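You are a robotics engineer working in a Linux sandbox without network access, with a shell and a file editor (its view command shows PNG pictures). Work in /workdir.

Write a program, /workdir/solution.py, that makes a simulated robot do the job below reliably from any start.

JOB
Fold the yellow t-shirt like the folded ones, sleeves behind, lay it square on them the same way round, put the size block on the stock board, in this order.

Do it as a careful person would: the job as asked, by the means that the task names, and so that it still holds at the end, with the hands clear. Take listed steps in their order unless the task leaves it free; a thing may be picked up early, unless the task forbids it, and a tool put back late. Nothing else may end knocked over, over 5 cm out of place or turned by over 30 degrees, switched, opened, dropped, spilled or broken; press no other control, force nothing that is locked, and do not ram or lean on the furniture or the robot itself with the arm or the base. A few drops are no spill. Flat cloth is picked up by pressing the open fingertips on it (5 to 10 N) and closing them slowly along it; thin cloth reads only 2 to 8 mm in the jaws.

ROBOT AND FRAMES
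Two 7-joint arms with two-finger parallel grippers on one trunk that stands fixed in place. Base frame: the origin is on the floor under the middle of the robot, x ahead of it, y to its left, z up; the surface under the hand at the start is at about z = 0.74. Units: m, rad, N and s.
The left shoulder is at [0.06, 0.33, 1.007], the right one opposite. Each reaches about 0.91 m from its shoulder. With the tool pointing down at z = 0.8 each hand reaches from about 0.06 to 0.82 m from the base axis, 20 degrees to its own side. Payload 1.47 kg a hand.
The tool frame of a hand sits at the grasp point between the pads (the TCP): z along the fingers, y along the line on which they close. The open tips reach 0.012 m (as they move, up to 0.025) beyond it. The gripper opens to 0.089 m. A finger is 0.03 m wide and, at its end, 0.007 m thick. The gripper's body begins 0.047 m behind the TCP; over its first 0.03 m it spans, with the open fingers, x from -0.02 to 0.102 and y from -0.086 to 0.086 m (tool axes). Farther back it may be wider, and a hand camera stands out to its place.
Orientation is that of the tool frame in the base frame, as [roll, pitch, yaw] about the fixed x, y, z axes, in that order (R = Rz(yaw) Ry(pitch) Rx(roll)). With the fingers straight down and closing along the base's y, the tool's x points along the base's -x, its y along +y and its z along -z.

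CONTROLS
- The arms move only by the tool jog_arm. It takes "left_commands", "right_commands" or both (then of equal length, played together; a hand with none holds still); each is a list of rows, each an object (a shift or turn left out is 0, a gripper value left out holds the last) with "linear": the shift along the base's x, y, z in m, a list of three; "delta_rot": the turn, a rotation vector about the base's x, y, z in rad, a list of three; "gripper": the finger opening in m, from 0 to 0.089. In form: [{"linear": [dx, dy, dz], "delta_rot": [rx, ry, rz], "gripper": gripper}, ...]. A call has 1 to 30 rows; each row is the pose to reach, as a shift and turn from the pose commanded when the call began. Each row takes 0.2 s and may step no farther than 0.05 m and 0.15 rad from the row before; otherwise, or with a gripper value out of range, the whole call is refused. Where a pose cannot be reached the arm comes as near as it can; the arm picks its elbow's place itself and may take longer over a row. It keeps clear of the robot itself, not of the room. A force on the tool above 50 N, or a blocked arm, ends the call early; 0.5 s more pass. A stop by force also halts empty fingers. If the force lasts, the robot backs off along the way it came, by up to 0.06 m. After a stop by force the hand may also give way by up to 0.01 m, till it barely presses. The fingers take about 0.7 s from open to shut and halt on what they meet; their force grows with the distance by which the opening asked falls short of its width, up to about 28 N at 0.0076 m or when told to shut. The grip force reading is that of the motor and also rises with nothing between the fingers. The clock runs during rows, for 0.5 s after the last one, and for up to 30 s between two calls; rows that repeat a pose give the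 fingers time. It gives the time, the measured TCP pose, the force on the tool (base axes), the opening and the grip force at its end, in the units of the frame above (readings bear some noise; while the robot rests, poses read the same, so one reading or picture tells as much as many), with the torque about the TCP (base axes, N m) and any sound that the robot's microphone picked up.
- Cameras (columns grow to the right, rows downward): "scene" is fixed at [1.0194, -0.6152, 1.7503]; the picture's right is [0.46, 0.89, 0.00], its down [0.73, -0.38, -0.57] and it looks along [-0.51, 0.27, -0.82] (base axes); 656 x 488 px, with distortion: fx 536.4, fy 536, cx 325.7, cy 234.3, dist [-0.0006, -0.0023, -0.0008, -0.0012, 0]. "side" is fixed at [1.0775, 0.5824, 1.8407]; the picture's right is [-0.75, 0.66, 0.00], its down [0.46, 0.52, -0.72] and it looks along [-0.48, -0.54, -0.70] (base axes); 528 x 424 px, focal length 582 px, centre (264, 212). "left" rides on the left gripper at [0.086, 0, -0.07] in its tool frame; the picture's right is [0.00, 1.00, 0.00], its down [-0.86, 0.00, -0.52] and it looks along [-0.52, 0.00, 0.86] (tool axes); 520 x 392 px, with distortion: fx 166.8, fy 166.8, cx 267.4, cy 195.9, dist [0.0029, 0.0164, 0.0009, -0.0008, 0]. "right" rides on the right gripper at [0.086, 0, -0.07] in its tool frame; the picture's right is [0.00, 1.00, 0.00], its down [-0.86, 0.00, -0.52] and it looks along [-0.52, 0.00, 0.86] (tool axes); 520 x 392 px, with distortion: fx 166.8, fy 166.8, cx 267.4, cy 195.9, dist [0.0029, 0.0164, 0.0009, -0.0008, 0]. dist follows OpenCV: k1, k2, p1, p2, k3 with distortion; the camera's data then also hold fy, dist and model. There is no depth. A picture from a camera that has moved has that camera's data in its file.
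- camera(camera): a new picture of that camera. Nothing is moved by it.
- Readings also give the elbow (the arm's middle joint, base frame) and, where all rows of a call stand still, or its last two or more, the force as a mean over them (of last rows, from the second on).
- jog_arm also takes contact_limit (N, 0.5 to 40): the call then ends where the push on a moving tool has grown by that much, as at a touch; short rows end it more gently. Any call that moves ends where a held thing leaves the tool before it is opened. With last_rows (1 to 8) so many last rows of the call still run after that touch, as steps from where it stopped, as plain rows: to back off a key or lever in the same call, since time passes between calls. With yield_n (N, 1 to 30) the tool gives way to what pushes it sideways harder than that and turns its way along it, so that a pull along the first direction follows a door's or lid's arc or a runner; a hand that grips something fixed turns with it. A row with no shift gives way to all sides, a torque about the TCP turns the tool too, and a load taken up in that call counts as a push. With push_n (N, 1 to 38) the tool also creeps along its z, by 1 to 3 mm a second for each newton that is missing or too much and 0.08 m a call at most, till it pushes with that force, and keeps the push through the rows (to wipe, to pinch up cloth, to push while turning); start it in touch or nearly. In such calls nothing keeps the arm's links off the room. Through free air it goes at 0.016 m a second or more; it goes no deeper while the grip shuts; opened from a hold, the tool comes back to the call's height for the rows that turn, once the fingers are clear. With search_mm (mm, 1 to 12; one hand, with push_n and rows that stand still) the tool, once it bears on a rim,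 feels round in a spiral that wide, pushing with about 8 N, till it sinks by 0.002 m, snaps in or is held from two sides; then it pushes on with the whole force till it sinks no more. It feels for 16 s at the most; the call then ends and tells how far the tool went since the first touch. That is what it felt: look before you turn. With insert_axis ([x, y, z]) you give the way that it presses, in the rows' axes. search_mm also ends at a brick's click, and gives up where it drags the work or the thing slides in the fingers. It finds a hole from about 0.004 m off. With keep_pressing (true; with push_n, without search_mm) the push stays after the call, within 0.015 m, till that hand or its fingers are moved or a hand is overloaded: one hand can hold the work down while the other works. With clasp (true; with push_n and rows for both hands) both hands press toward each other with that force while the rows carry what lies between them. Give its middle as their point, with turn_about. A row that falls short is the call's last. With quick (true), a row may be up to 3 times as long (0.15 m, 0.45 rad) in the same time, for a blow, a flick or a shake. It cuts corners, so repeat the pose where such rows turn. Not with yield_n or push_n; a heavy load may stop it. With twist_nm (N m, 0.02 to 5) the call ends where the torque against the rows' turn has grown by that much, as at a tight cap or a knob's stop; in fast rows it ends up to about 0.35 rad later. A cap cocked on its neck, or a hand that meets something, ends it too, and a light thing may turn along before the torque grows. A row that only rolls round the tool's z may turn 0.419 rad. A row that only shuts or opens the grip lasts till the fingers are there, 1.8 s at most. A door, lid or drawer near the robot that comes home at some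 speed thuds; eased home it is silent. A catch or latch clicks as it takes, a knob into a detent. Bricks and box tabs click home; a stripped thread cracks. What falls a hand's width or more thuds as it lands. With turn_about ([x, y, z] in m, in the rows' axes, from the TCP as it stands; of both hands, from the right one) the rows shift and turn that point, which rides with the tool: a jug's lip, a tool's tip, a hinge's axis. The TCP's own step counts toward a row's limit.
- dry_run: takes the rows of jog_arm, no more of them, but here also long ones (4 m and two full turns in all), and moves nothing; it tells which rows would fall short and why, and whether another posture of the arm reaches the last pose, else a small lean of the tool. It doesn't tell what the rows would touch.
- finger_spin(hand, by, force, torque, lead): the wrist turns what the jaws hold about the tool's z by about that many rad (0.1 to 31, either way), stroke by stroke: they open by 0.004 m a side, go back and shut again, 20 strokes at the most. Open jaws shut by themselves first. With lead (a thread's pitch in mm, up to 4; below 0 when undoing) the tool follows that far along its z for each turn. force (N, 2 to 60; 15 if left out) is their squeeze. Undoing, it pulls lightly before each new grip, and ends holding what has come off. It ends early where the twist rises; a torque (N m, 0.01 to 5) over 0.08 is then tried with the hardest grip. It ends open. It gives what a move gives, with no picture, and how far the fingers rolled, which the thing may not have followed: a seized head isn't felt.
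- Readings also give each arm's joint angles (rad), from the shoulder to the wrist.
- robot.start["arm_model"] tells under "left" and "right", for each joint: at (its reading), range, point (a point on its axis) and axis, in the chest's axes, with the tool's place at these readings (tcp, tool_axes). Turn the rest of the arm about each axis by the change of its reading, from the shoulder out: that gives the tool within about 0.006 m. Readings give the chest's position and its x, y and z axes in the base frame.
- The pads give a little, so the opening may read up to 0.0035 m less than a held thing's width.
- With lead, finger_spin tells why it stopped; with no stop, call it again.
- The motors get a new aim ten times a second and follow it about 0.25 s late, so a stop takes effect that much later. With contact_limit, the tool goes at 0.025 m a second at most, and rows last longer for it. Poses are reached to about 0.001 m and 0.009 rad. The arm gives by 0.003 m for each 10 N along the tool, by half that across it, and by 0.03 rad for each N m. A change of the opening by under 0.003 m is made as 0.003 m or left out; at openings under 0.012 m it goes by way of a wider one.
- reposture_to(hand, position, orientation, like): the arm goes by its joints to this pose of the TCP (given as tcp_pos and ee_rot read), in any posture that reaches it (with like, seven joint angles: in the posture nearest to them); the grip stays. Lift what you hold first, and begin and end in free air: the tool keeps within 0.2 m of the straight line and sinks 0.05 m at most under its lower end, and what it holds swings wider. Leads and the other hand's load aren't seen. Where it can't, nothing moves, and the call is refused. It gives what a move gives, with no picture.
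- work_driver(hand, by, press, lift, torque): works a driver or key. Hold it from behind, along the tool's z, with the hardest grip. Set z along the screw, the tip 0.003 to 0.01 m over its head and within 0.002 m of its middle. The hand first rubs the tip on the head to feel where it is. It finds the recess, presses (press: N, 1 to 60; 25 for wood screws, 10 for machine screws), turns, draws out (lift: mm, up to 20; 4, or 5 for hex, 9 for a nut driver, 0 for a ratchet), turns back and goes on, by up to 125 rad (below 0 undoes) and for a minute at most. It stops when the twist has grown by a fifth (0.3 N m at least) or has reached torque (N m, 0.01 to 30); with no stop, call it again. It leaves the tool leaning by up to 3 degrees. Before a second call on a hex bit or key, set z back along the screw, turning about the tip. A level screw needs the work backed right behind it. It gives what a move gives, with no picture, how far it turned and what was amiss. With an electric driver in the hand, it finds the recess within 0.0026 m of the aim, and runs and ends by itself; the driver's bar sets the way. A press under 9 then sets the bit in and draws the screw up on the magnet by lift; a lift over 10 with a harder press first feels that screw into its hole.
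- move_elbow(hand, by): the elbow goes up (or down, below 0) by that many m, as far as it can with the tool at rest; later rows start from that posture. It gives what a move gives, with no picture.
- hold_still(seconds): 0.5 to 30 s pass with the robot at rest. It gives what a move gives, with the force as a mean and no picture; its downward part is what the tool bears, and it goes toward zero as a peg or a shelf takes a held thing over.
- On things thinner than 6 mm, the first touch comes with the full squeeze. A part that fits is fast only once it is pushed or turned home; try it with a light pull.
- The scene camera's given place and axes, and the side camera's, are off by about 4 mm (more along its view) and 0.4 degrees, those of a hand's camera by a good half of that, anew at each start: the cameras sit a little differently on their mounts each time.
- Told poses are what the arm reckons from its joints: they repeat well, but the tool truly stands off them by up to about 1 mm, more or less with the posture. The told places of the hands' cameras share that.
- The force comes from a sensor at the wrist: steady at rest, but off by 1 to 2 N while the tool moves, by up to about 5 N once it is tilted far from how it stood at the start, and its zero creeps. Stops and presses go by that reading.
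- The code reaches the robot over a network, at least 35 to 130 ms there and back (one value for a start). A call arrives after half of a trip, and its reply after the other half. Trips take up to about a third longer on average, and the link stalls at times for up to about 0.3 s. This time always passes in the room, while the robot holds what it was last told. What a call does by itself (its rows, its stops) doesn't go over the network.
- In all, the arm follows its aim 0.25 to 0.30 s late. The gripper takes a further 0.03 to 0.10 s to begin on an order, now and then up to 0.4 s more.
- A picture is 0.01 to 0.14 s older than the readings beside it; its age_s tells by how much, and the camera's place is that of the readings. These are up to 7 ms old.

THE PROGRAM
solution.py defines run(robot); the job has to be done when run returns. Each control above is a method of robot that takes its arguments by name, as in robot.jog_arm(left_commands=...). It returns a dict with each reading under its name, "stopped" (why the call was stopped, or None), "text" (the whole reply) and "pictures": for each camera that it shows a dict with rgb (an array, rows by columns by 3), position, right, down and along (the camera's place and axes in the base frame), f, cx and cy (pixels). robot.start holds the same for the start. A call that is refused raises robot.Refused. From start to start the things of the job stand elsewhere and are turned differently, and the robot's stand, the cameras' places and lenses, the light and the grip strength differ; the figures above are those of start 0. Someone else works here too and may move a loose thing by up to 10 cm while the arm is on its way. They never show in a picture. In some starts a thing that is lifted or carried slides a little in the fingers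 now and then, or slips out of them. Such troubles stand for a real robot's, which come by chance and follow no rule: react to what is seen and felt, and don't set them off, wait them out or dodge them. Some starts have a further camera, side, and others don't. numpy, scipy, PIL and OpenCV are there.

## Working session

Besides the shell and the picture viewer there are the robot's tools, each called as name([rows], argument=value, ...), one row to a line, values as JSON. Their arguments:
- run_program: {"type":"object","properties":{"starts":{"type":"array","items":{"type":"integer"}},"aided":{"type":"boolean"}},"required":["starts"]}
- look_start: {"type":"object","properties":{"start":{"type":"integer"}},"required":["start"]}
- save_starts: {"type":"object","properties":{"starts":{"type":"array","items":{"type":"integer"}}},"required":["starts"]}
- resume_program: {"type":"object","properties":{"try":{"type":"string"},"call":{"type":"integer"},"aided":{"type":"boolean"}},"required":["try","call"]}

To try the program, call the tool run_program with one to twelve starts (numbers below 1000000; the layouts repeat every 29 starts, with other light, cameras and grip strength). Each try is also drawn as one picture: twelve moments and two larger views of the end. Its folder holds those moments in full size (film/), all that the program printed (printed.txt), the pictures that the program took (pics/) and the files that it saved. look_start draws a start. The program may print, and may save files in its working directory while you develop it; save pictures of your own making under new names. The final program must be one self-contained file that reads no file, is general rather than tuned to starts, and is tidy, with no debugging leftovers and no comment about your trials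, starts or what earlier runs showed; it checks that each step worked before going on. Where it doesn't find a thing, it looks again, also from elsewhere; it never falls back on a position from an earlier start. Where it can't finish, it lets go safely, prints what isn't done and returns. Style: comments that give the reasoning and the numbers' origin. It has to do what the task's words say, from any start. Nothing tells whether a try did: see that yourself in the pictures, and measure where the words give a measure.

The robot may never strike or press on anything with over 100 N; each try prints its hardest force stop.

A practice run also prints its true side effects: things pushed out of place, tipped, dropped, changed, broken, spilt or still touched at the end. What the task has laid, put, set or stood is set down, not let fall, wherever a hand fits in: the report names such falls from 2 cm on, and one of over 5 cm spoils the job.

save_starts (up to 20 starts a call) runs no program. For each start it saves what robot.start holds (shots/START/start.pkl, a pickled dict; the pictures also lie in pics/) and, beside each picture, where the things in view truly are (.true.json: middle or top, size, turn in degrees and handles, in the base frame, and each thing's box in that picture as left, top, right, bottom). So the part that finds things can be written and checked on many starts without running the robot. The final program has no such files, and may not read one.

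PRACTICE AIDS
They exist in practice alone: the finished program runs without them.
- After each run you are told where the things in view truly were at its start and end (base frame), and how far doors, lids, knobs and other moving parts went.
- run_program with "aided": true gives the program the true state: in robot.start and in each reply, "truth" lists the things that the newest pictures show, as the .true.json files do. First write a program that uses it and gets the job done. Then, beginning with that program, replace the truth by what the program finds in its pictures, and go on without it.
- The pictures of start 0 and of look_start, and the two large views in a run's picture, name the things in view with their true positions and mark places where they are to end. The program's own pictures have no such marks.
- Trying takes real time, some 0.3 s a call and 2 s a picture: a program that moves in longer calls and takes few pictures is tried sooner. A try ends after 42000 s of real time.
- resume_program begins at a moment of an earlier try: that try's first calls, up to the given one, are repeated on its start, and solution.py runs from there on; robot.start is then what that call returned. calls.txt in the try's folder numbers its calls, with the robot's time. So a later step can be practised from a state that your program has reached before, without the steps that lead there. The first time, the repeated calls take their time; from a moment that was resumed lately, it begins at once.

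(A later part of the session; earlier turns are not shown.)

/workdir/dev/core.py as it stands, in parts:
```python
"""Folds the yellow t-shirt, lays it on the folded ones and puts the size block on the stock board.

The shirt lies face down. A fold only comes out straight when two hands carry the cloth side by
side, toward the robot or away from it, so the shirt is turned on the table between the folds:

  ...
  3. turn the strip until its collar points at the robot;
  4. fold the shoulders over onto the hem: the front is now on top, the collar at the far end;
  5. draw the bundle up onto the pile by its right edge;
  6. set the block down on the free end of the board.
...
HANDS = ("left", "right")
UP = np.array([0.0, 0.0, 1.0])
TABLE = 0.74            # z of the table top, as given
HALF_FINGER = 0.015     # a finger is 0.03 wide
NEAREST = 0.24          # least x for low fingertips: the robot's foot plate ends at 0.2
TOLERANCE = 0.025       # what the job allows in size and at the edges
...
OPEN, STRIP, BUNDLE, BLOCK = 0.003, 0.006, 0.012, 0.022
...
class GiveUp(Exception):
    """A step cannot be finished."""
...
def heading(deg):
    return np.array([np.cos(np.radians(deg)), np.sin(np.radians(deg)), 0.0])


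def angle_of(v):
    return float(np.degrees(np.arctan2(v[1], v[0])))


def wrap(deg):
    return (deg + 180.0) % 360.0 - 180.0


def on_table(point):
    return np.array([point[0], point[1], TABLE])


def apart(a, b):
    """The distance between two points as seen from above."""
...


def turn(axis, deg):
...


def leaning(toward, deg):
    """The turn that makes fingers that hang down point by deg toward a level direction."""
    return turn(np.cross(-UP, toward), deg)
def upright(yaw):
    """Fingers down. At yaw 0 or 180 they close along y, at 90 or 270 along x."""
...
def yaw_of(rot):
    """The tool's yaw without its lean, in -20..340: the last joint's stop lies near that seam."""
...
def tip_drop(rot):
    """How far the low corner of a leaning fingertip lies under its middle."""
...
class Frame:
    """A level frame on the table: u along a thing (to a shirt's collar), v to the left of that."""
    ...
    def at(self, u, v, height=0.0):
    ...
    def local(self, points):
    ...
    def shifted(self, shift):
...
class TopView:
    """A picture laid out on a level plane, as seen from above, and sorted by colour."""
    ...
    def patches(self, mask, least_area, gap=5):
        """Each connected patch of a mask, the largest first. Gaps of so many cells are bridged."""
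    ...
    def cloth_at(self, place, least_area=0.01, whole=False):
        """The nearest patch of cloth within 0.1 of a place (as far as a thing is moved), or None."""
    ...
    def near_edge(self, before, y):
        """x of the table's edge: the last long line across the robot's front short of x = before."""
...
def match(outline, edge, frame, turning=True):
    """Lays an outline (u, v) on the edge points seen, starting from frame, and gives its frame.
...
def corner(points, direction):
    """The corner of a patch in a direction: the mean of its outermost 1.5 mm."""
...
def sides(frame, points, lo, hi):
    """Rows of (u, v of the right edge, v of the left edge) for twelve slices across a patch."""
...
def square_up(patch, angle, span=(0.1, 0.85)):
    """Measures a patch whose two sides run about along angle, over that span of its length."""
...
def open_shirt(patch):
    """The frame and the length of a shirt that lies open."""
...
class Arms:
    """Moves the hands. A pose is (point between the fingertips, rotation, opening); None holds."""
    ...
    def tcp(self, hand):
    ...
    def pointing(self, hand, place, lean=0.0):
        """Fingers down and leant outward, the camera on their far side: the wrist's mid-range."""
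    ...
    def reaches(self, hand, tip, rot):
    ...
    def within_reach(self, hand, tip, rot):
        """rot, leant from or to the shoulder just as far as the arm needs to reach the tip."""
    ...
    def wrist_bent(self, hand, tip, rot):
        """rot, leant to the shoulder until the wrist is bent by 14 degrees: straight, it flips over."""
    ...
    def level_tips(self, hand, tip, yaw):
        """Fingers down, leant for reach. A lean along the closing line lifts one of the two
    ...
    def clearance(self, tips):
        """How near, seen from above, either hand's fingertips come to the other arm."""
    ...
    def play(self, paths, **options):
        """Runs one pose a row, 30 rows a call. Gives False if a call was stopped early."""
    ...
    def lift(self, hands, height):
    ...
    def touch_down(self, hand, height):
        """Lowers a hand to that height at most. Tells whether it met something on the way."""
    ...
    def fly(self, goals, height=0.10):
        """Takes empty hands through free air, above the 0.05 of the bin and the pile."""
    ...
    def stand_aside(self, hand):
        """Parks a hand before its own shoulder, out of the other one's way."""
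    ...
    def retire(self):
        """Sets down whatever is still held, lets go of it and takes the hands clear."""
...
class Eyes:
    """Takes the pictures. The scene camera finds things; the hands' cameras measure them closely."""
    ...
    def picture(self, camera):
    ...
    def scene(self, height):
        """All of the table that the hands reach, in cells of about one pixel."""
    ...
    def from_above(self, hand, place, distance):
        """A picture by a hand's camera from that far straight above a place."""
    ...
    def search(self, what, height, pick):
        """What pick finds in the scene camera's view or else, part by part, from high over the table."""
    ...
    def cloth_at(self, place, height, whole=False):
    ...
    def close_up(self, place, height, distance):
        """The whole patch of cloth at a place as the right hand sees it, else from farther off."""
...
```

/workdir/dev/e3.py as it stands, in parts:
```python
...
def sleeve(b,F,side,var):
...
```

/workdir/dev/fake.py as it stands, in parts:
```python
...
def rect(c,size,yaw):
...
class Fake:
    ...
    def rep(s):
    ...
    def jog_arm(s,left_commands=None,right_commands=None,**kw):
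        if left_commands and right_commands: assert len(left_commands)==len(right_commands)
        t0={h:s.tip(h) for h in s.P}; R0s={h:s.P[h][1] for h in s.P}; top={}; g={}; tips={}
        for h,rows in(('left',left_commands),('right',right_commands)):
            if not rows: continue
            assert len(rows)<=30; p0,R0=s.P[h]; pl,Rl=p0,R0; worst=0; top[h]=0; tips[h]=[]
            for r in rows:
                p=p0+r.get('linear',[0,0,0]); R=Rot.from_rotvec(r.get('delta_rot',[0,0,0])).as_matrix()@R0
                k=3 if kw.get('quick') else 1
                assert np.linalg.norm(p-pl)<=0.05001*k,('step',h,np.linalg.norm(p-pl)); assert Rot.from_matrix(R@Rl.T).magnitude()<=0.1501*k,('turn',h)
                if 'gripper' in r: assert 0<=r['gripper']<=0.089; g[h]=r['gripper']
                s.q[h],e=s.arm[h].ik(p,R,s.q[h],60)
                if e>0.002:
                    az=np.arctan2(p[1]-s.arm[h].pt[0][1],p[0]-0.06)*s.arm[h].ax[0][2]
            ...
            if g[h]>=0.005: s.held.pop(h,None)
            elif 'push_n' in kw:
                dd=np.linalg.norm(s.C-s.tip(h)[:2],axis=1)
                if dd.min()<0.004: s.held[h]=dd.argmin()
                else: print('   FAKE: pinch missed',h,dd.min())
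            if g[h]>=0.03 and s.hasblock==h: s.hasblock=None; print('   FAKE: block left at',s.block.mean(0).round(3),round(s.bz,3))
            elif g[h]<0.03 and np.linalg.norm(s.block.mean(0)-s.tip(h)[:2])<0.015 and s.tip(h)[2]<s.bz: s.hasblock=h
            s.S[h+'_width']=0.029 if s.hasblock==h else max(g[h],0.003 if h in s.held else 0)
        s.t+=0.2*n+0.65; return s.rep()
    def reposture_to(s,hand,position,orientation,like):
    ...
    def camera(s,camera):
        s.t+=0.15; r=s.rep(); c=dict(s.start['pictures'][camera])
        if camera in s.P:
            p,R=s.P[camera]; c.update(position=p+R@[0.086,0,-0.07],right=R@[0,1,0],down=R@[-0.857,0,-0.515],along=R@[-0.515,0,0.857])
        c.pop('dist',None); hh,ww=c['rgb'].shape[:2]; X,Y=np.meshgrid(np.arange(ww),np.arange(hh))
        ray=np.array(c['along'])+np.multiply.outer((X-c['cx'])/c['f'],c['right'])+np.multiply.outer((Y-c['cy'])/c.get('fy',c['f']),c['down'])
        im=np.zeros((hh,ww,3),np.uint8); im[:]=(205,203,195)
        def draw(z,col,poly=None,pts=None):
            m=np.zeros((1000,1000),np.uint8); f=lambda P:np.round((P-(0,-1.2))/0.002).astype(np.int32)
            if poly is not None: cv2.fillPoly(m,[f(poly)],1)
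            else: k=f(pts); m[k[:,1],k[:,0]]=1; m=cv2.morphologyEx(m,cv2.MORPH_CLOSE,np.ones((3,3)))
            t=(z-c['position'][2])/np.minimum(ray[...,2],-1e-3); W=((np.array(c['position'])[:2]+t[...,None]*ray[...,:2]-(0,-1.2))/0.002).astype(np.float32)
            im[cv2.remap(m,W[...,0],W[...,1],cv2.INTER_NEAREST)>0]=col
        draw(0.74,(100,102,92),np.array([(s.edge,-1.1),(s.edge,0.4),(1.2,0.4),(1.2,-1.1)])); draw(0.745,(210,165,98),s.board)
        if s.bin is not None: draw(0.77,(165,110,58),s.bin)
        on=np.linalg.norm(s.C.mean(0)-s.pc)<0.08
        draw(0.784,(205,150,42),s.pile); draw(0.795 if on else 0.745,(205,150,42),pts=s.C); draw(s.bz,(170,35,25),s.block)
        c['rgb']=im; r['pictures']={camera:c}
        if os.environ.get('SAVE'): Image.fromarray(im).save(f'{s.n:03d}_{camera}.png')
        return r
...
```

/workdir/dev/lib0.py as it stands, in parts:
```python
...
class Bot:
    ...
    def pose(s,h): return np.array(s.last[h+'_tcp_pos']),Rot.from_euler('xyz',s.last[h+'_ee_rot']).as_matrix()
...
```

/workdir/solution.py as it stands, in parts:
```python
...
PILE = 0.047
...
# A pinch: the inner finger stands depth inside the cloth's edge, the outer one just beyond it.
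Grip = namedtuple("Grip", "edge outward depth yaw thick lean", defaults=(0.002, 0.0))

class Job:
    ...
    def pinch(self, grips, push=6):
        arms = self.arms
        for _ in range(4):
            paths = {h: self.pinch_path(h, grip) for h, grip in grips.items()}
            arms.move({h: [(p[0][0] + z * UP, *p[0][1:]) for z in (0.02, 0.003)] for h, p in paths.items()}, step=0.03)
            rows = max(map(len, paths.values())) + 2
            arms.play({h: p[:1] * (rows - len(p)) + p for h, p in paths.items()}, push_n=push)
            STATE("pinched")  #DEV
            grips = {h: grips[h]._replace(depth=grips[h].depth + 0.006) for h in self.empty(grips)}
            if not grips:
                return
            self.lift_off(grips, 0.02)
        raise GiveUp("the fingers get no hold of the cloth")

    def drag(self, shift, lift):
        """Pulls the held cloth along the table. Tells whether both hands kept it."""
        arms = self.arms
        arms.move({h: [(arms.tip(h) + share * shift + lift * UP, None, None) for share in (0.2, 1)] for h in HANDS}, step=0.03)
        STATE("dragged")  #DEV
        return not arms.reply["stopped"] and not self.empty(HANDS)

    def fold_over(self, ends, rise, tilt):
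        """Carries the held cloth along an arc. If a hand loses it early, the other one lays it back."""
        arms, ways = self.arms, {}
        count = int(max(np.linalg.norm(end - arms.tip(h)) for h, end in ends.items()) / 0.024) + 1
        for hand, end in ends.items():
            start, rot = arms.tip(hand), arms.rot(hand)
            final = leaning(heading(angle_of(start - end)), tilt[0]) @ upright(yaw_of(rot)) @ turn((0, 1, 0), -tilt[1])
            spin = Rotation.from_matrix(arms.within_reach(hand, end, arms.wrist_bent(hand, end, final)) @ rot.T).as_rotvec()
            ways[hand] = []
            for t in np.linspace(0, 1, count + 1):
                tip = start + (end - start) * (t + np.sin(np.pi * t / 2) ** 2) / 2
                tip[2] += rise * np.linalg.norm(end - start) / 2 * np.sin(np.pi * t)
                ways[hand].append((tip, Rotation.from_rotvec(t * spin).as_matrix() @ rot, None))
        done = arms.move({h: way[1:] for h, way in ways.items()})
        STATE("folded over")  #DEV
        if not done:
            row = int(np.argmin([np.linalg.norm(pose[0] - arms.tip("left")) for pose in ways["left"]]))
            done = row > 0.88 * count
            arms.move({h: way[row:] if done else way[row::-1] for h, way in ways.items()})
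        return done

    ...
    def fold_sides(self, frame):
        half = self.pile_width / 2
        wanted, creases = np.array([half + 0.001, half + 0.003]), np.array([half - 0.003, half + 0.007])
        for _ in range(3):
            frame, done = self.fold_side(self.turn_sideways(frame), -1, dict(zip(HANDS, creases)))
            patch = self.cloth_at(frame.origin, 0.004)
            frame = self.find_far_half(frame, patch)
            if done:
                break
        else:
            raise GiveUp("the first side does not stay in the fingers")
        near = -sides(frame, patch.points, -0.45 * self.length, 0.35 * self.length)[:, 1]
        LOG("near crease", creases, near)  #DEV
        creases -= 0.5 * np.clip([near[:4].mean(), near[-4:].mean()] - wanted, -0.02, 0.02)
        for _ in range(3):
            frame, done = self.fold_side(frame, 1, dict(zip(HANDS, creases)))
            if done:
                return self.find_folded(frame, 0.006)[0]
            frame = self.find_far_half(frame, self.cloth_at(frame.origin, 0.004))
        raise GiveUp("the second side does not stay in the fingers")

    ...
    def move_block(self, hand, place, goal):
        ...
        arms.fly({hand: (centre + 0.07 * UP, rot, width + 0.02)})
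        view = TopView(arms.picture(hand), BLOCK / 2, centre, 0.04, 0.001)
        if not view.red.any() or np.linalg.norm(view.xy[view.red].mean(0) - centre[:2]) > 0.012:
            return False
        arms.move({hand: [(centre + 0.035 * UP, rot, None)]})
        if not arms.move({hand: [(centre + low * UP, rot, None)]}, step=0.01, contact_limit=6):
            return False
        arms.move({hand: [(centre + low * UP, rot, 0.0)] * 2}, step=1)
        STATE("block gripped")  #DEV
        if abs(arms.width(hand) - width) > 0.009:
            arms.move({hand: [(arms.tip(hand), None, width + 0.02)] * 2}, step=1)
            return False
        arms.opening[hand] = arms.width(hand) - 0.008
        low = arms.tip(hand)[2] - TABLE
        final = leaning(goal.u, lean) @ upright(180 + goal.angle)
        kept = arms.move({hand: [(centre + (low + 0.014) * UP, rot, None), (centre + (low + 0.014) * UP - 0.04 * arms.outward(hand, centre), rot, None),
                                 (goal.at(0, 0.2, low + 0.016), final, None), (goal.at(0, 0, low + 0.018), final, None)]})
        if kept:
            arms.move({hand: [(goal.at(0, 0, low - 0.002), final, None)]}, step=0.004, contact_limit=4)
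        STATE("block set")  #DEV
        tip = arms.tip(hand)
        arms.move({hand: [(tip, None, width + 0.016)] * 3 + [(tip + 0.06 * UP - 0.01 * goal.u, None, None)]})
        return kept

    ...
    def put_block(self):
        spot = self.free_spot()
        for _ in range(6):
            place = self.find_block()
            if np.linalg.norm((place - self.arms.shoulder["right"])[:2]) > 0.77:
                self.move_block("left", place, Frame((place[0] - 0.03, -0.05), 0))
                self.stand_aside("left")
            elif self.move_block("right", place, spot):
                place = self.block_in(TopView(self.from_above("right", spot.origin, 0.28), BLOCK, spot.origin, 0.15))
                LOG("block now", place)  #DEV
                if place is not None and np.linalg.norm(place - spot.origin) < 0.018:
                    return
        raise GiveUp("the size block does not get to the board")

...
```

```bash
cd /workdir; cat > dev/steps.py <<'E'


# ---------------------------------------------------------------------- handling cloth

# A pinch at the cloth's edge: the inner finger presses on the cloth depth inside the edge, and the
# outer one starts on the table just beyond it. thick is the pressed cloth's; lean tips the hand
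# about the closing line.
Grip = namedtuple("Grip", "edge outward depth yaw thick lean", defaults=(0.002, 0.0))


class Fingers:
    """Slides, pinches, drags and folds cloth."""

    def __init__(self, arms):
        self.arms = arms

    def slide(self, now, goal, spots, opening, thick):
        """Presses both hands on spots (u, v) of the cloth and slides it from one frame to another."""
        arms = self.arms
        # At 0.09 m and 27 degrees a second the loose parts keep up with the pressed ones.
        travel = max(apart(goal.at(*spot), now.at(*spot)) for spot in spots.values())
        count = int(max(travel / 0.018, abs(wrap(goal.angle - now.angle)) / 5.5)) + 1
        frames = [now.toward(goal, share) for share in np.linspace(0, 1, count + 1)]
        middle, paths = now.toward(goal, 0.5), {}
        for hand, spot in spots.items():
            # The hand turns with the cloth, or it would wring it; its lean is the least that reaches.
            for lean in range(36):
                rot = arms.pointing(hand, middle.at(*spot), lean)
                paths[hand] = [(f.at(*spot, thick + tip_drop(rot)), turn(UP, f.angle - middle.angle) @ rot,
                                opening) for f in frames]
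                if all(arms.reaches(hand, *pose[:2]) for pose in paths[hand]):
                    break
        arms.fly({h: (p[0][0] + 0.04 * UP, *p[0][1:]) for h, p in paths.items()})
        arms.move({h: [(p[0][0] + 0.001 * UP, *p[0][1:])] for h, p in paths.items()}, step=0.025)
        # The pads hold on cloth better than cloth does on the table; three rows build up the push.
        arms.play({h: p[:1] * 3 + p[1:] for h, p in paths.items()}, push_n=4)
        arms.lift(spots, 0.03)

    def pinch_path(self, hand, grip):
        """Poses from open to shut. The inner finger stays put, so the cloth behind it is not pulled."""
        opening = grip.depth + 0.008
        inner = grip.edge - grip.depth * grip.outward
        yaw = grip.yaw + (angle_of(grip.outward) - grip.yaw) % 180 - 90
        rot = self.arms.level_tips(hand, inner + grip.outward * opening / 2, yaw)
        rot = rot @ turn((0, 1, 0), -grip.lean)
        inner = inner + (grip.thick + tip_drop(rot)) * UP
        # The inner finger stands on the cloth. The hand tilts so that the outer one reaches down to
        # the table and scoops up all the layers; the narrower the gap, the more tilt that takes.
        tilt = np.degrees((grip.thick - 0.002) / (opening + 0.007))
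        path = []
        for shut in np.linspace(0, 1, int(grip.depth / 0.008) + 3):
            gap = opening * (1 - shut)
            tilted = self.arms.wrist_bent(hand, inner, leaning(-grip.outward, tilt * (1 + 1.5 * shut)) @ rot)
            path.append((inner + tilted @ rot.T @ grip.outward * max(gap, 0.004) / 2, tilted, gap))
        return path

    def hover(self, grips):
        """Takes the open hands 0.06 over their grips, from where their cameras see the edge well."""
        poses = {h: self.pinch_path(h, grip)[0] for h, grip in grips.items()}
        self.arms.fly({h: (tip + 0.06 * UP, rot, opening) for h, (tip, rot, opening) in poses.items()})

    def empty(self, hands):
        """The hands that hold less than front and back together, which read 0.002 or more."""
        return [h for h in hands if self.arms.width(h) < 0.0012]

    def pinch(self, grips, push=6):
        """Takes hold, pressing with the 5 to 10 N that cloth needs. A hand that misses goes deeper."""
        arms = self.arms
        for _ in range(4):
            paths = {h: self.pinch_path(h, grip) for h, grip in grips.items()}
            arms.move({h: [(p[0][0] + height * UP, *p[0][1:]) for height in (0.02, 0.003)]
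                       for h, p in paths.items()}, step=0.03)
            rows = max(map(len, paths.values())) + 2
            arms.play({h: p[:1] * (rows - len(p)) + p for h, p in paths.items()}, push_n=push)
            STATE("pinched")  #DEV
            grips = {h: grips[h]._replace(depth=grips[h].depth + 0.006) for h in self.empty(grips)}
            if not grips:
                return
            self.let_go(grips, np.zeros(3))
        raise GiveUp("the fingers get no hold of the cloth")

    def drag(self, shift, lift):
        """Pulls the held cloth along the table. Tells whether both hands kept it."""
        arms = self.arms
        ways = {h: [(arms.tip(h) + share * shift + lift * UP, None, None) for share in (0.2, 1)] for h in HANDS}
        return arms.move(ways, step=0.03) and not self.empty(HANDS)

    def fold_over(self, ends, rise, tilt, lean=0):
        """Carries the held cloth over to the ends, and tells whether it got there.

        The arc rises by that share of a half circle, so the flap stays slack and does not drag
        what lies on the table. On the way the hands tilt back, as the flap turns over in them.
        """
        arms, ways = self.arms, {}
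        count = int(max(apart(end, arms.tip(h)) for h, end in ends.items()) / 0.024) + 1
        for hand, end in ends.items():
            start, rot = arms.tip(hand), arms.rot(hand)
            final = leaning(heading(angle_of(start - end)), tilt) @ upright(yaw_of(rot)) @ turn((0, 1, 0), -lean)
            final = arms.within_reach(hand, end, arms.wrist_bent(hand, end, final))
            spin = Rotation.from_matrix(final @ rot.T).as_rotvec()
            ways[hand] = []
            for t in np.linspace(0, 1, count + 1):
                tip = start + (end - start) * (t + np.sin(np.pi * t / 2) ** 2) / 2
                tip[2] += rise * apart(end, start) / 2 * np.sin(np.pi * t)
                ways[hand].append((tip, Rotation.from_rotvec(t * spin).as_matrix() @ rot, None))
        done = arms.move({h: way[1:] for h, way in ways.items()})
        STATE("folded over")  #DEV
        if not done:
            # A hand has lost the cloth. Near the end the flap falls into place; else it is laid back.
            row = int(np.argmin([np.linalg.norm(pose[0] - arms.tip("left")) for pose in ways["left"]]))
            done = row > 0.88 * count
            arms.move({h: way[row:] if done else way[row::-1] for h, way in ways.items()})
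        return done

    def let_go(self, hands, onward, wipe=0.0):
        """Opens the fingers and wipes onward, which lays the pinched-up edge flat; then lifts them."""
        ways = {}
        for hand in hands:
            tip = self.arms.tip(hand)
            ways[hand] = [(tip + along * onward + height * UP, None, 0.02) for along, height in
                          ((0, 0.002), (0, 0.004), (wipe, 0.004), (wipe + 0.01, 0.03), (wipe + 0.01, 0.07))]
        self.arms.move(ways, step=0.04)


# --------------------------------------------------------------------------- the shirt

class Shirt:
    """Folds the shirt and lays it on the pile."""

    def __init__(self, arms, eyes):
        self.arms, self.eyes, self.fingers = arms, eyes, Fingers(arms)

    # ---- finding and measuring

    def survey(self):
        """Takes the open shirt's outline and the pile's size, and gives the shirt's frame."""
        def sized(view, least, most):
            return next((p for p in view.patches(view.cloth, least) if p.area < most), None)

        def whole_shirt(view):
            patch = sized(view, 0.1, 0.3)
            return patch if patch and patch.in_view else None

        # An open shirt covers some 0.17 square metres and a folded one a quarter of that.
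        patch = self.eyes.search("the open shirt", OPEN, whole_shirt)
        frame, self.length = open_shirt(patch)
        self.outline = frame.local(patch.outline)
        both_sides = np.c_[self.outline[:, 0], abs(self.outline[:, 1])]
        self.sleeve, self.hem = corner(both_sides, (0.15, 1)), corner(both_sides, (-1, 1))
        # The table is free where the shirt lies, so all the work is done in that lane.
        self.lane = frame.origin[1]
        self.edge = self.eyes.scene(0).near_edge(patch.points[:, 0].min(), self.lane)
        LOG("survey", frame, self.length, self.sleeve, self.hem, self.edge)  #DEV

        for _ in range(2):
            place = on_table(self.eyes.search("the pile", 0.04, lambda v: sized(v, 0.015, 0.1)).points.mean(0))
            # Pictures have no depth, so a light touch tells how high the pile is.
            self.arms.fly({"right": (place + 0.11 * UP, self.arms.pointing("right", place), 0.03)}, 0.14)
            touched = self.arms.touch_down("right", BUNDLE)
            self.pile_height = self.arms.tip("right")[2] - tip_drop(self.arms.rot("right")) - TABLE
            STATE("touched %.4f" % self.pile_height)  #DEV
            self.arms.lift(["right"], 0.05)
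            if touched:
                self.measure_pile(place)
                return frame
        raise GiveUp("the pile is not where it shows")

    def measure_pile(self, place):
        # The outline is that of the top shirt's rounded edge, half its thickness under the top.
        patch = self.eyes.close_up(place, self.pile_height - 0.011, 0.34)
        self.pile = square_up(patch, 0.0, (0.1, 0.75))
        self.pile_width = np.median(self.pile.widths)
        LOG("pile", self.pile.frame, self.pile.length, self.pile_width)  #DEV

    def find_open(self, guess):
        self.patch = self.eyes.cloth_at(guess.origin, OPEN)
        return match(self.outline, self.patch.edge, guess)

    def find_by_far_half(self, guess, patch):
        """The shirt's frame from its far half alone, while the near one is lifted or folded."""
        self.patch = patch
        return match(self.outline, patch.edge[guess.local(patch.edge)[:, 1] > 0], guess)

    def find_folded(self, guess, height):
        found = square_up(self.eyes.cloth_at(guess.origin, height, whole=True), guess.angle)
        LOG("folded", guess, found.frame, found.length, found.widths)  #DEV
        return found

    def correct_scene(self, shift):
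        self.eyes.offset += shift
        self.edge += shift[0]

    # ---- the sides

    def turning_spots(self, now, goal):
        """Where the hands press to turn the open shirt.

        Cloth follows a pull but buckles before a push, so the best spots are the shoulder and the
        hem corner that lead the turn, at 45 and 225 degrees from the collar. The sleeve makes the
        first matter more. They give way where a hand would come within 0.17 of the other arm or
        over 0.8 from its shoulder.
        """
        lead = 1 if wrap(goal.angle - now.angle) > 0 else -1

        def spots(bearings):
            # 0.155 from the middle, but a finger's width inside the side seams.
            rays = (heading(lead * bearing)[:2] for bearing in bearings)
            return {h: ray / max(1 / 0.155, abs(ray[1]) / (self.hem[1] - 0.035)) for h, ray in zip(HANDS, rays)}

        def cost(bearings):
            amiss = 0
            for frame in (now, goal):
                tips = {h: frame.at(*spot) for h, spot in spots(bearings).items()}
                farthest = max(apart(tips[h], self.arms.shoulder[h]) for h in HANDS)
                amiss += max(0.17 - self.arms.clearance(tips), 0) + max(farthest - 0.8, 0)
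            return ((bearings[0] - 225) / 45) ** 2 + ((bearings[1] - 45) / 20) ** 2 + amiss / 0.01

        LOG("stroke", lead, min(product(range(165, 300, 5), range(0, 90, 5)), key=cost), min(map(cost, product(range(165, 300, 5), range(0, 90, 5)))))  #DEV
        return spots(min(product(range(165, 300, 5), range(0, 90, 5)), key=cost))

    def turn_sideways(self, frame):
        """Turns the open shirt until its collar points to the right."""
        # The near sleeve stays 0.03 inside the table's edge. A little to the right of the lane
        # there is room for the left hand between the hem and the bin.
        goal = Frame((self.edge + self.sleeve[1] + 0.03, self.lane - 0.035), 270)
        for _ in range(5):
            spin = wrap(goal.angle - frame.angle)
            if abs(spin) < 7 and apart(goal.origin, frame.origin) < 0.03:
                return frame
            # Beyond some 50 degrees at a stroke one hand would get in front of the other.
            stage = Frame(goal.origin, frame.angle + spin / (abs(spin) // 53 + 1))
            self.fingers.slide(frame, stage, self.turning_spots(frame, stage), 0.05, OPEN + 0.001)
            frame = self.find_open(stage)
        raise GiveUp("the shirt does not turn on the table")

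    def fold_side(self, frame, side, creases):
        """Folds the near side (-1) or the far one (1) over by its hem corner and its sleeve's tip.

        creases tell for each hand how far from the middle the fold is to be. Gives the shirt's
        frame and whether the flap got to its place.
        """
        arms, fingers = self.arms, self.fingers
        # The whole finger is on the hem. Held by its tip, not its cuff, the sleeve stays flat.
        # An edge narrower than 0.03 is too stiff to curl up between the fingers.
        spots = {"left": np.array([self.hem[0] + HALF_FINGER + 0.002, side * self.hem[1]]),
                 "right": np.array([self.sleeve[0] - 0.006, side * self.sleeve[1]])}
        grips = {h: Grip(frame.at(*spots[h]), side * frame.v, 0.031, 90) for h in HANDS}
        fingers.hover(grips)
        shifts = []
        for hand, grip in grips.items():
            close = TopView(self.eyes.picture(hand), OPEN, grip.edge, 0.09).cloth_at(grip.edge, 0.002)
            before = self.patch.edge[abs(self.patch.edge - grip.edge[:2]).max(1) < 0.09]
            if close and min(len(close.edge), len(before)) > 40:
                seen, expected = (match(self.outline, edge, frame, turning=False) for edge in (close.edge, before))
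                shifts.append(seen.origin - expected.origin)
                grips[hand] = grip._replace(edge=seen.at(*spots[hand]))
                LOG("hover", hand, (seen.origin - frame.origin)[:2] * 1000, shifts[-1][:2] * 1000)  #DEV
        shift = np.mean(shifts, 0) if shifts else np.zeros(3)
        if np.linalg.norm(shift) > 0.035:
            return frame, False  # More than a camera can be off: the shirt has been moved.
        self.correct_scene(shift)
        frame = frame.shifted(shift)

        fingers.pinch(grips)
        held = {h: spots[h] + frame.local(arms.tip(h)) - frame.local(grips[h].edge) for h in HANDS}
        if side < 0:
            # Drawing the shirt near pulls it smooth and brings its far side within reach.
            x = max(NEAREST + 0.01 - held["right"][1], self.edge + creases["right"] + 0.02)
            shift = (x - frame.origin[0]) * heading(0)
            patch = fingers.drag(shift, 0.025) and self.eyes.scene(OPEN).cloth_at(frame.origin + shift)
            if not patch:
                fingers.let_go(HANDS, side * frame.v)
                return frame, False
            frame = self.find_by_far_half(frame.shifted(shift), patch)
        # Each held point goes to its mirror image in the crease, just above the layers there.
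        ends = {h: frame.at(u, 2 * side * creases[h] - v, 0.015) for h, (u, v) in held.items()}
        done = fingers.fold_over(ends, rise=0.8, tilt=25)
        fingers.let_go(HANDS, (-side if done else side) * frame.v, wipe=0.02)
        return frame, done

    def fold_sides(self, frame):
        """Folds the open shirt into a strip as wide as the pile, and gives the strip's frame."""
        # A crease is a roll and takes up cloth, more so at the sleeve, where it holds more layers.
        half = self.pile_width / 2
        creases = np.array([half, half + 0.010])
        for _ in range(3):
            frame, done = self.fold_side(self.turn_sideways(frame), -1, dict(zip(HANDS, creases)))
            patch = self.eyes.cloth_at(frame.origin, OPEN + 0.001)
            frame = self.find_by_far_half(frame, patch)
            near = -sides(frame, patch.points, -0.45 * self.length, 0.35 * self.length)[:, 1]
            LOG("near crease", creases, near)  #DEV
            if done and np.median(near) < half + TOLERANCE:
                break
        else:
            raise GiveUp("the near side does not stay folded")
        # The far crease makes up for half of the near one's error: the width and the collar's
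        # place share it. A roll shows about 0.005 farther out to the slanting scene camera.
        creases -= 0.5 * np.clip(np.array([near[:4].mean(), near[-4:].mean()]) - half - 0.005, -0.02, 0.02)
        for _ in range(3):
            frame, done = self.fold_side(frame, 1, dict(zip(HANDS, creases)))
            strip = self.find_folded(frame, STRIP)
            if done and np.median(strip.widths) < self.pile_width + 2 * TOLERANCE:
                return strip.frame
            frame = self.find_by_far_half(frame, strip.patch)
        raise GiveUp("the far side does not stay folded")

    # ---- the fold in half

    def turn_strip(self, frame):
        """Turns the strip until its collar points at the robot, and measures it there."""
        # The collar ends 0.03 inside the table's edge, and 0.1 to the left, where the left hand
        # gets at it too. The hands press on the sides that lead the turn.
        x = self.edge + 0.03 + self.length / 2
        spots = {"left": (-0.05, -0.06), "right": (0.164, 0.06)}
        halfway, goal = Frame((x - 0.05, self.lane - 0.03), 225), Frame((x, self.lane + 0.10), 180)
        for _ in range(4):
            stage = halfway if abs(wrap(frame.angle - goal.angle)) > 65 else goal
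            self.fingers.slide(frame, stage, spots, 0.03, STRIP + 0.001)
            strip = self.find_folded(stage, STRIP)
            frame = strip.frame
            if abs(wrap(frame.angle - goal.angle)) < 12 and apart(frame.origin, goal.origin) < 0.05:
                return strip
        raise GiveUp("the strip does not turn on the table")

    @staticmethod
    def shoulder_grips(frame, corners):
        """Grips at the strip's top corners, outside the collar and the sleeves' seams."""
        # The hands' cameras point away from each other and the hands lean apart by 8 degrees;
        # then their bodies are clear of each other down to 0.068 on either side of the middle.
        middle = (corners["right"][1] + corners["left"][1]) / 2
        spread = max(corners["right"][1] - middle - HALF_FINGER - 0.004, 0.068)
        return {h: Grip(frame.at(corners[h][0] + 0.006, middle + side * spread), frame.u, 0.044,
                        180 - 90 * side, STRIP, 8) for h, side in zip(HANDS, (-1, 1))}

    def fold_half(self, strip):
        """Lays the shoulders on the hem. Tells whether they got there."""
        arms, fingers, frame = self.arms, self.fingers, strip.frame
        toward = {"left": (0.6, -1), "right": (0.6, 1)}
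        rough = {h: corner(frame.local(strip.patch.points), toward[h]) for h in HANDS}
        fingers.hover(self.shoulder_grips(frame, rough))
        corners = dict(rough)
        for hand in HANDS:
            place = frame.at(*rough[hand])
            close = TopView(self.eyes.picture(hand), OPEN + 0.001, place, 0.05).cloth_at(place, 0.0005)
            if close:
                corners[hand] = corner(frame.local(close.points), toward[hand])
        LOG("shoulders", rough, corners)  #DEV
        shift = frame.at(*np.mean([corners[h] - rough[h] for h in HANDS], 0)) - frame.origin
        if np.linalg.norm(shift) > 0.035:
            return False  # More than a camera can be off: the strip has been moved.
        self.correct_scene(shift)

        fingers.pinch(self.shoulder_grips(frame, corners))
        held = {h: frame.local(arms.tip(h)) for h in HANDS}
        # The strip is drawn near, which pulls it straight and brings its hem within reach;
        # the crease to be stays 0.04 inside the table's edge.
        pull = min(frame.origin[0] - self.edge - 0.04, min(arms.tip(h)[0] for h in HANDS) - NEAREST)
        patch = fingers.drag(pull * frame.u, 0.04) and self.eyes.scene(STRIP).cloth_at(frame.origin)
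        if not patch:
            fingers.let_go(HANDS, frame.u)
            return False
        u, v = frame.local(patch.points).T
        hem = u[abs(v) < 0.05].min()
        middle = sides(frame, patch.points, hem + 0.01, hem + 0.1)[:, 1:].mean()
        top, centre = np.mean(list(corners.values()), 0)
        LOG("hem", hem, middle, top, centre, held)  #DEV
        # The corners go onto the hem's, 0.002 wider on each side so that the collar lies taut.
        ends = {h: frame.at(hem + top - u, middle + v - centre + np.sign(v) * 0.002, 2 * BUNDLE)
                for h, (u, v) in held.items()}
        done = fingers.fold_over(ends, rise=0.7, tilt=0, lean=8)
        fingers.let_go(HANDS, -frame.u if done else frame.u, wipe=0.028)
        return done

    def fold(self):
        frame = self.fold_sides(self.survey())
        for _ in range(3):
            strip = self.turn_strip(frame)
            done = self.fold_half(strip)
            found = self.find_folded(strip.frame, BUNDLE)
            frame = found.frame
            if done and found.length < self.pile.length + 2 * TOLERANCE:
                self.bundle = Frame(frame.origin, frame.angle - 180)
                return
        raise GiveUp("the shirt does not stay folded in half")

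    # ---- onto the pile

    def carry(self, bundle):
        """Draws the bundle onto the pile by the middle of its right edge. Tells whether it was kept."""
        arms, pile, start = self.arms, self.pile.frame, bundle.frame
        grips = {"right": Grip(start.at(0, -np.median(bundle.widths) / 2), -start.v, 0.034, 180, 0.010)}
        self.fingers.hover(grips)
        self.fingers.pinch(grips, push=8)
        # The held point goes to the same place on the pile, and 0.01 on for the sag behind it.
        u, v = start.local(arms.tip("right")) - (0, 0.010)
        rot = upright(180 + pile.angle)
        rim, low = self.pile_width / 2, self.pile_height + BUNDLE + 0.004

        def over(rise):
            return pile.at(u, v + 0.9 * max(rise - 0.005, 0), low + rise), rot, None

        # Lifted clear, the bundle would fall open, so its far edge trails on the table. Slid over
        # the pile, it would take the top shirt along, so the hand first rises until half of it
        # hangs, and then comes down at a slant that rolls it out on the pile.
        way = [(start.at(u, v, 0.04), None, None), (pile.at(u, rim + 0.12, self.pile_height + 0.008), rot, None),
               (pile.at(u, rim + 0.01, low + 0.05), rot, None), over(0.08)]
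        kept = (arms.move({"right": way}, step=0.028)
                and arms.move({"right": [over(0.005), over(0)]}, step=0.02)
                and not self.fingers.empty(["right"]))
        STATE("laid")  #DEV
        # The inner finger stays put while the jaws open.
        tip, out = arms.tip("right"), -pile.v
        z, wipe = V["wipe"]
        arms.move({"right": [(tip + along * out + height * UP, None, opening) for along, height, opening in
                             ((0.011, 0.002, 0.025), (0.018, z, 0.04), (0.018, z, 0.04), (0.018 + wipe, z, 0.04),
                              (0.027 + wipe, 0.03, 0.04), (0.027 + wipe, 0.08, 0.04))]}, step=0.02 if wipe else 0.045)
        return kept

    def lay_on_pile(self):
        self.arms.stand_aside("left")
        for _ in range(3):
            self.measure_pile(self.pile.frame.origin)
            bundle = square_up(self.eyes.close_up(self.bundle.origin, BUNDLE, 0.3), self.bundle.angle)
            LOG("BUNDLE", bundle.frame, bundle.length, bundle.widths); TRUTH("bundle")  #DEV
            if self.carry(bundle):
                self.check_stack()
                EXTRA(self)  #DEV
                return
            # It slipped out. It can be taken again if it lies on the table, apart from the pile.
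            patch = self.eyes.search("the shirt", BUNDLE, lambda view: next(
                (p for p in view.patches(view.cloth, 0.02)
                 if apart(p.points.mean(0), self.pile.frame.origin) > self.pile_width), None))
            self.bundle = Frame(patch.points.mean(0), self.pile.frame.angle)
        raise GiveUp("the folded shirt does not stay in the fingers")

    def check_stack(self):
        """Compares the stack from above with the pile as it was, and prints what is amiss."""
        pile = self.pile
        top = square_up(self.eyes.close_up(pile.frame.origin, self.pile_height + BUNDLE, 0.36), pile.frame.angle)
        LOG("ON PILE", pile.frame.local(top.frame.origin), top.frame.angle - pile.frame.angle, top.length, top.widths); TRUTH("on pile")  #DEV
        now, before = (pile.frame.local(p.patch.points) for p in (top, pile))
        off = max(abs(now.max(0) - before.max(0)).max(), abs(now.min(0) - before.min(0)).max())
        LOG("off", off, len(top.patch.holes), len(pile.patch.holes), apart(top.patch.holes.mean(0), pile.patch.holes.mean(0)))  #DEV
        if off > 3 * TOLERANCE:
            raise GiveUp("the shirt lies partly beside the pile")
        # A pinch up there would take the shirt below along, so a smaller fault is only reported.
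        if off > TOLERANCE:
            print(f"Not done well: an edge of the shirt is {off:.3f} m off the pile's.")
        # Front up and the same way round, its print lies over the print of the shirt below.
        if len(pile.patch.holes) > 500 and (len(top.patch.holes) < 250 or
                                            apart(top.patch.holes.mean(0), pile.patch.holes.mean(0)) > 0.045):
            print("Not done well: the shirt does not lie the same way round as the pile.")


# --------------------------------------------------------------------------- the block

class Block:
    """Puts the size block on the board."""

    def __init__(self, arms, eyes):
        self.arms, self.eyes = arms, eyes

    @staticmethod
    def seen_in(view, edge):
        """The block's place in a view: a red patch on the table, about 0.05 by 0.03. Or None."""
        places = [p.points.mean(0) for p in view.patches(view.red, 0.0007) if p.area < 0.005]
        return next((on_table(place) for place in places if place[0] > edge), None)

    def free_spot(self, pile):
        """The frame on the board's near end that is farthest from its edges and from the shirts."""
        def roomiest(view):
            room = cv2.distanceTransform(view.wood.astype(np.uint8), cv2.DIST_L2, 5) * view.step
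            u, v = np.moveaxis(pile.frame.local(view.xy), 2, 0)
            # Of equal places the one in line with the pile; other wood, as the bin, is farther off.
            score = np.where(np.hypot(u, v) < pile.length, room - 0.1 * abs(v), 0)
            best = np.unravel_index(score.argmax(), score.shape)
            LOG("spot", view.xy[best], room[best])  #DEV
            return view.xy[best] if room[best] > 0.02 else None

        # The pile hides that end from the scene camera, so the hand looks first.
        place = pile.frame.at(-pile.length / 2, 0)
        spot = roomiest(TopView(self.eyes.from_above("right", place, 0.34), 0.005, place, 0.2, 0.002))
        if spot is None:
            spot = self.eyes.search("a free place on the board", 0.005, roomiest)
        return Frame(spot, pile.frame.angle)

    def plan_grip(self, hand, place):
        """From a close picture: the block's middle, the tool's rotation and the width. Or None."""
        cam = self.eyes.from_above(hand, place, 0.24)
        # The outline includes a little of the block's sides, hence a plane just under its top.
        view = TopView(cam, BLOCK - 0.003, place, 0.15)
        found = view.patches(view.red, 0.0007, gap=9)
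        if not found:
            return None
        centre, size, angle = cv2.minAreaRect(found[0].points.astype(np.float32) * 1000)
        centre = on_table(np.array(centre) / 1000)
        rim = TopView(cam, 0.05, centre, 0.12, 0.002)
        walls = np.vstack([p.points for p in rim.patches(rim.wood, 0.001)] + [np.zeros((1, 2))])
        outward, choices = angle_of(self.arms.outward(hand, centre)), []
        for width, closing in zip(np.array(size) / 1000, (angle, angle + 90)):
            facing = outward + (closing - outward) % 180 - 90
            # The open fingers need 0.035 ahead and behind and 0.055 on each side, clear of the bin.
            ahead, beside = Frame(centre, facing).local(walls).T
            room = np.maximum(abs(ahead) - 0.035, abs(beside) - width / 2 - 0.055).min()
            # A lean of 20 degrees or more keeps the hand's body above the bin and the pile.
            for lean in range(20, 42, 2):
                rot = leaning(heading(facing), lean) @ upright(180 + facing)
                if self.arms.reaches(hand, centre + 0.03 * UP, rot):
                    choices.append((min(room, 0.01) - 0.1 * width, facing, rot, width))
                    break
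        LOG("block", centre, size, angle, [c[0] for c in choices])  #DEV
        return (centre, *max(choices, key=lambda c: c[0])[1:]) if choices else None

    def move(self, hand, place, goal):
        """Sets the block down at a frame. Tells whether the fingers kept it all the way."""
        arms = self.arms
        plan = self.plan_grip(hand, place)
        if plan is None:
            return False
        centre, facing, rot, width = plan
        arms.fly({hand: (centre + 0.07 * UP, rot, width + 0.02)})
        # A last look, in case it has been moved meanwhile; the jaws have 0.01 to spare on each side.
        view = TopView(self.eyes.picture(hand), BLOCK / 2, centre, 0.04)
        if not view.red.any() or apart(view.xy[view.red].mean(0), centre) > 0.012:
            return False
        arms.move({hand: [(centre + (BLOCK + 0.013) * UP, rot, None)]})
        if arms.touch_down(hand, 0.004 + tip_drop(rot)):
            return False
        arms.move({hand: [(arms.tip(hand), None, 0.0)] * 2}, step=1)
        STATE("block gripped")  #DEV
        if abs(arms.width(hand) - width) > 0.009:
            arms.move({hand: [(arms.tip(hand), None, width + 0.02)] * 2}, step=1)
            return False
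        # 0.008 under its width is the full grip, and tip() stays true to the opening.
        arms.opening[hand] = arms.width(hand) - 0.008
        # It travels under 0.02 above the table, so that a slip is no fall: along the front of
        # the bin and onto the board from the side.
        low = arms.tip(hand)[2] - TABLE
        final = turn(UP, goal.angle - facing) @ rot
        lifted = centre + (low + 0.014) * UP
        kept = arms.move({hand: [(lifted, rot, None), (lifted - 0.04 * arms.outward(hand, centre), rot, None),
                                 (goal.at(0, 0.2, low + 0.016), final, None),
                                 (goal.at(0, 0, low + 0.018), final, None)]})
        if kept:
            arms.touch_down(hand, low - 0.002)
        STATE("block set")  #DEV
        tip = arms.tip(hand)
        arms.move({hand: [(tip, None, width + 0.016)] * 3 + [(tip + 0.06 * UP - 0.01 * goal.u, None, None)]})
        return kept

    def put_on_board(self, pile, edge):
        spot = self.free_spot(pile)
        for _ in range(6):
            place = self.eyes.search("the size block", BLOCK / 2, lambda view: self.seen_in(view, edge))
            if apart(place, self.arms.shoulder["right"]) > 0.77:
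                # Beyond the right hand's reach: the left one first sets it down between the arms.
                self.move("left", place, Frame((place[0] - 0.03, -0.05), 0))
                self.arms.stand_aside("left")
            elif self.move("right", place, spot):
                view = TopView(self.eyes.from_above("right", spot.origin, 0.28), BLOCK, spot.origin, 0.15)
                place = self.seen_in(view, edge)
                LOG("block now", place)  #DEV
                # The free end is about 0.085 long, so within 0.018 all of the block is on the board.
                if place is not None and apart(place, spot.origin) < 0.018:
                    return
        raise GiveUp("the size block does not get to the board")


# ----------------------------------------------------------------------------- the job

def run(robot):
    robot = SETUP(robot)  #DEV
    arms = Arms(robot)
    eyes = Eyes(arms)
    shirt, block = Shirt(arms, eyes), Block(arms, eyes)
    _J.update(arms=arms, eyes=eyes)  #DEV
    steps = [("fold the shirt", shirt.fold),
             ("lay it on the pile", shirt.lay_on_pile),
             ("put the size block on the board", lambda: block.put_on_board(shirt.pile, shirt.edge))]
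    for index, (_, step) in enumerate(steps):
        try:
            step()
        except Exception as trouble:  # Whatever went wrong, the hands still have to let go.
            LOG(traceback.format_exc())  #DEV
            print(f"Not done: {', '.join(name for name, _ in steps[index:])} ({trouble}).")
            break
    try:
        arms.retire()
    except (GiveUp, robot.Refused) as trouble:
        print(f"Not done: take the hands clear ({trouble}).")
    FINISH()  #DEV
E
cat > dev/devtail.py <<'E'


import os, re, time, traceback
V = {}
_T0 = time.time()
_J = {}
def _fmt(x):
    if isinstance(x, Frame): return "F(%.3f,%.3f,%.1f)" % (*x.origin[:2], x.angle)
    if isinstance(x, dict): return str({k: _fmt(v) for k, v in x.items()})
    if isinstance(x, (np.ndarray, tuple, list)) and len(x) and not isinstance(x[0], str): return str(np.round(np.array(x, float), 3).tolist()).replace(" ", "")
    if isinstance(x, (float, np.floating)): return "%.3f" % x
    return str(x)
def LOG(*a):
    if "r" not in _J: return
    with open("log.txt", "a") as f: f.write("[%d %.0fs] " % (_J["r"].n, _J["r"].clock) + " ".join(_fmt(x) for x in a) + "\n")
def STATE(tag):
    A = _J["arms"]
    LOG(tag, *["%s %s F%s w%.4f" % (h[0], _fmt(A.tip(h)), np.round(A.reply[h + "_wrist_force"]).astype(int).tolist(), A.width(h)) for h in HANDS])
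def TRUTH(tag):
    for t in _J["r"].truth or []:
        if t["name"] == "yellow t-shirt": LOG("TRUTH", tag, str({k: v for k, v in t.items() if k != "name"}))
        elif t["name"].startswith("folded"): LOG("truth", tag, t["centre"], t["yaw"])
class Counted:
    def __init__(s, r): s.r, s.n, s.clock, s.start, s.Refused, s.truth = r, 0, 0, r.start, r.Refused, None
    def __getattr__(s, k):
        def call(**kw):
            out = getattr(s.r, k)(**kw); s.n += 1; s.clock = out.get("clock", s.clock); s.truth = out.get("truth", s.truth); return out
        return call
def JOINTS(A, ends):
    with open("joints.txt", "a") as f: f.write("%d " % _J["r"].n + " ".join("%s %s y%d %s" % (h[0], _fmt(A.tip(h)), yaw_of(A.rot(h)), np.round(A.reply[h + "_joint angles"], 1).tolist()) for h in HANDS) + "\n")
    if A.reply["stopped"]: LOG("STOP", A.reply["stopped"][:110])
    for hand, end in ends.items():
        if np.linalg.norm(A.tcp(hand) - end) > 0.011 and not A.reply["stopped"]: LOG("ASTRAY", hand, end, A.tcp(hand), [l[:200] for l in A.reply["text"].split("\n") if "reach" in l or "short" in l or "meet" in l].__repr__())
def FINISH():
    _J["eyes"].picture("scene"); TRUTH("end")
    LOG("end real", time.time() - _T0)
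def SETUP(robot):
    _J["r"] = robot = Counted(robot)
    m = re.search(r"(\d+)$", os.getcwd()); start = int(m.group(1)) if m else -1
    variants(ORDER.index(start) if start in ORDER else 0)
    LOG(start, start % 29, str(V))
    return robot
E
cat > dev/variants.py <<'E'

ORDER = [68, 44, 84, 46, 63, 30, 35, 54, 45, 57, 41, 29]
def variants(k):
    V.update(wipe=((0.004, 0.0), (0.002, 0.032), (0.007, 0.032))[k % 3], extra=("wipe", "pat")[k // 3 % 2], depth=(0.014, 0.018)[k // 6])
def EXTRA(S):
    A, P = S.arms, S.pile.frame
    rot = upright(180 + P.angle); h = S.pile_height; half = S.pile_width / 2
    if V["extra"] == "wipe":
        A.fly({"right": (P.at(0, -half + 0.065, h + 0.06), rot, 0.01)}, 0.14)
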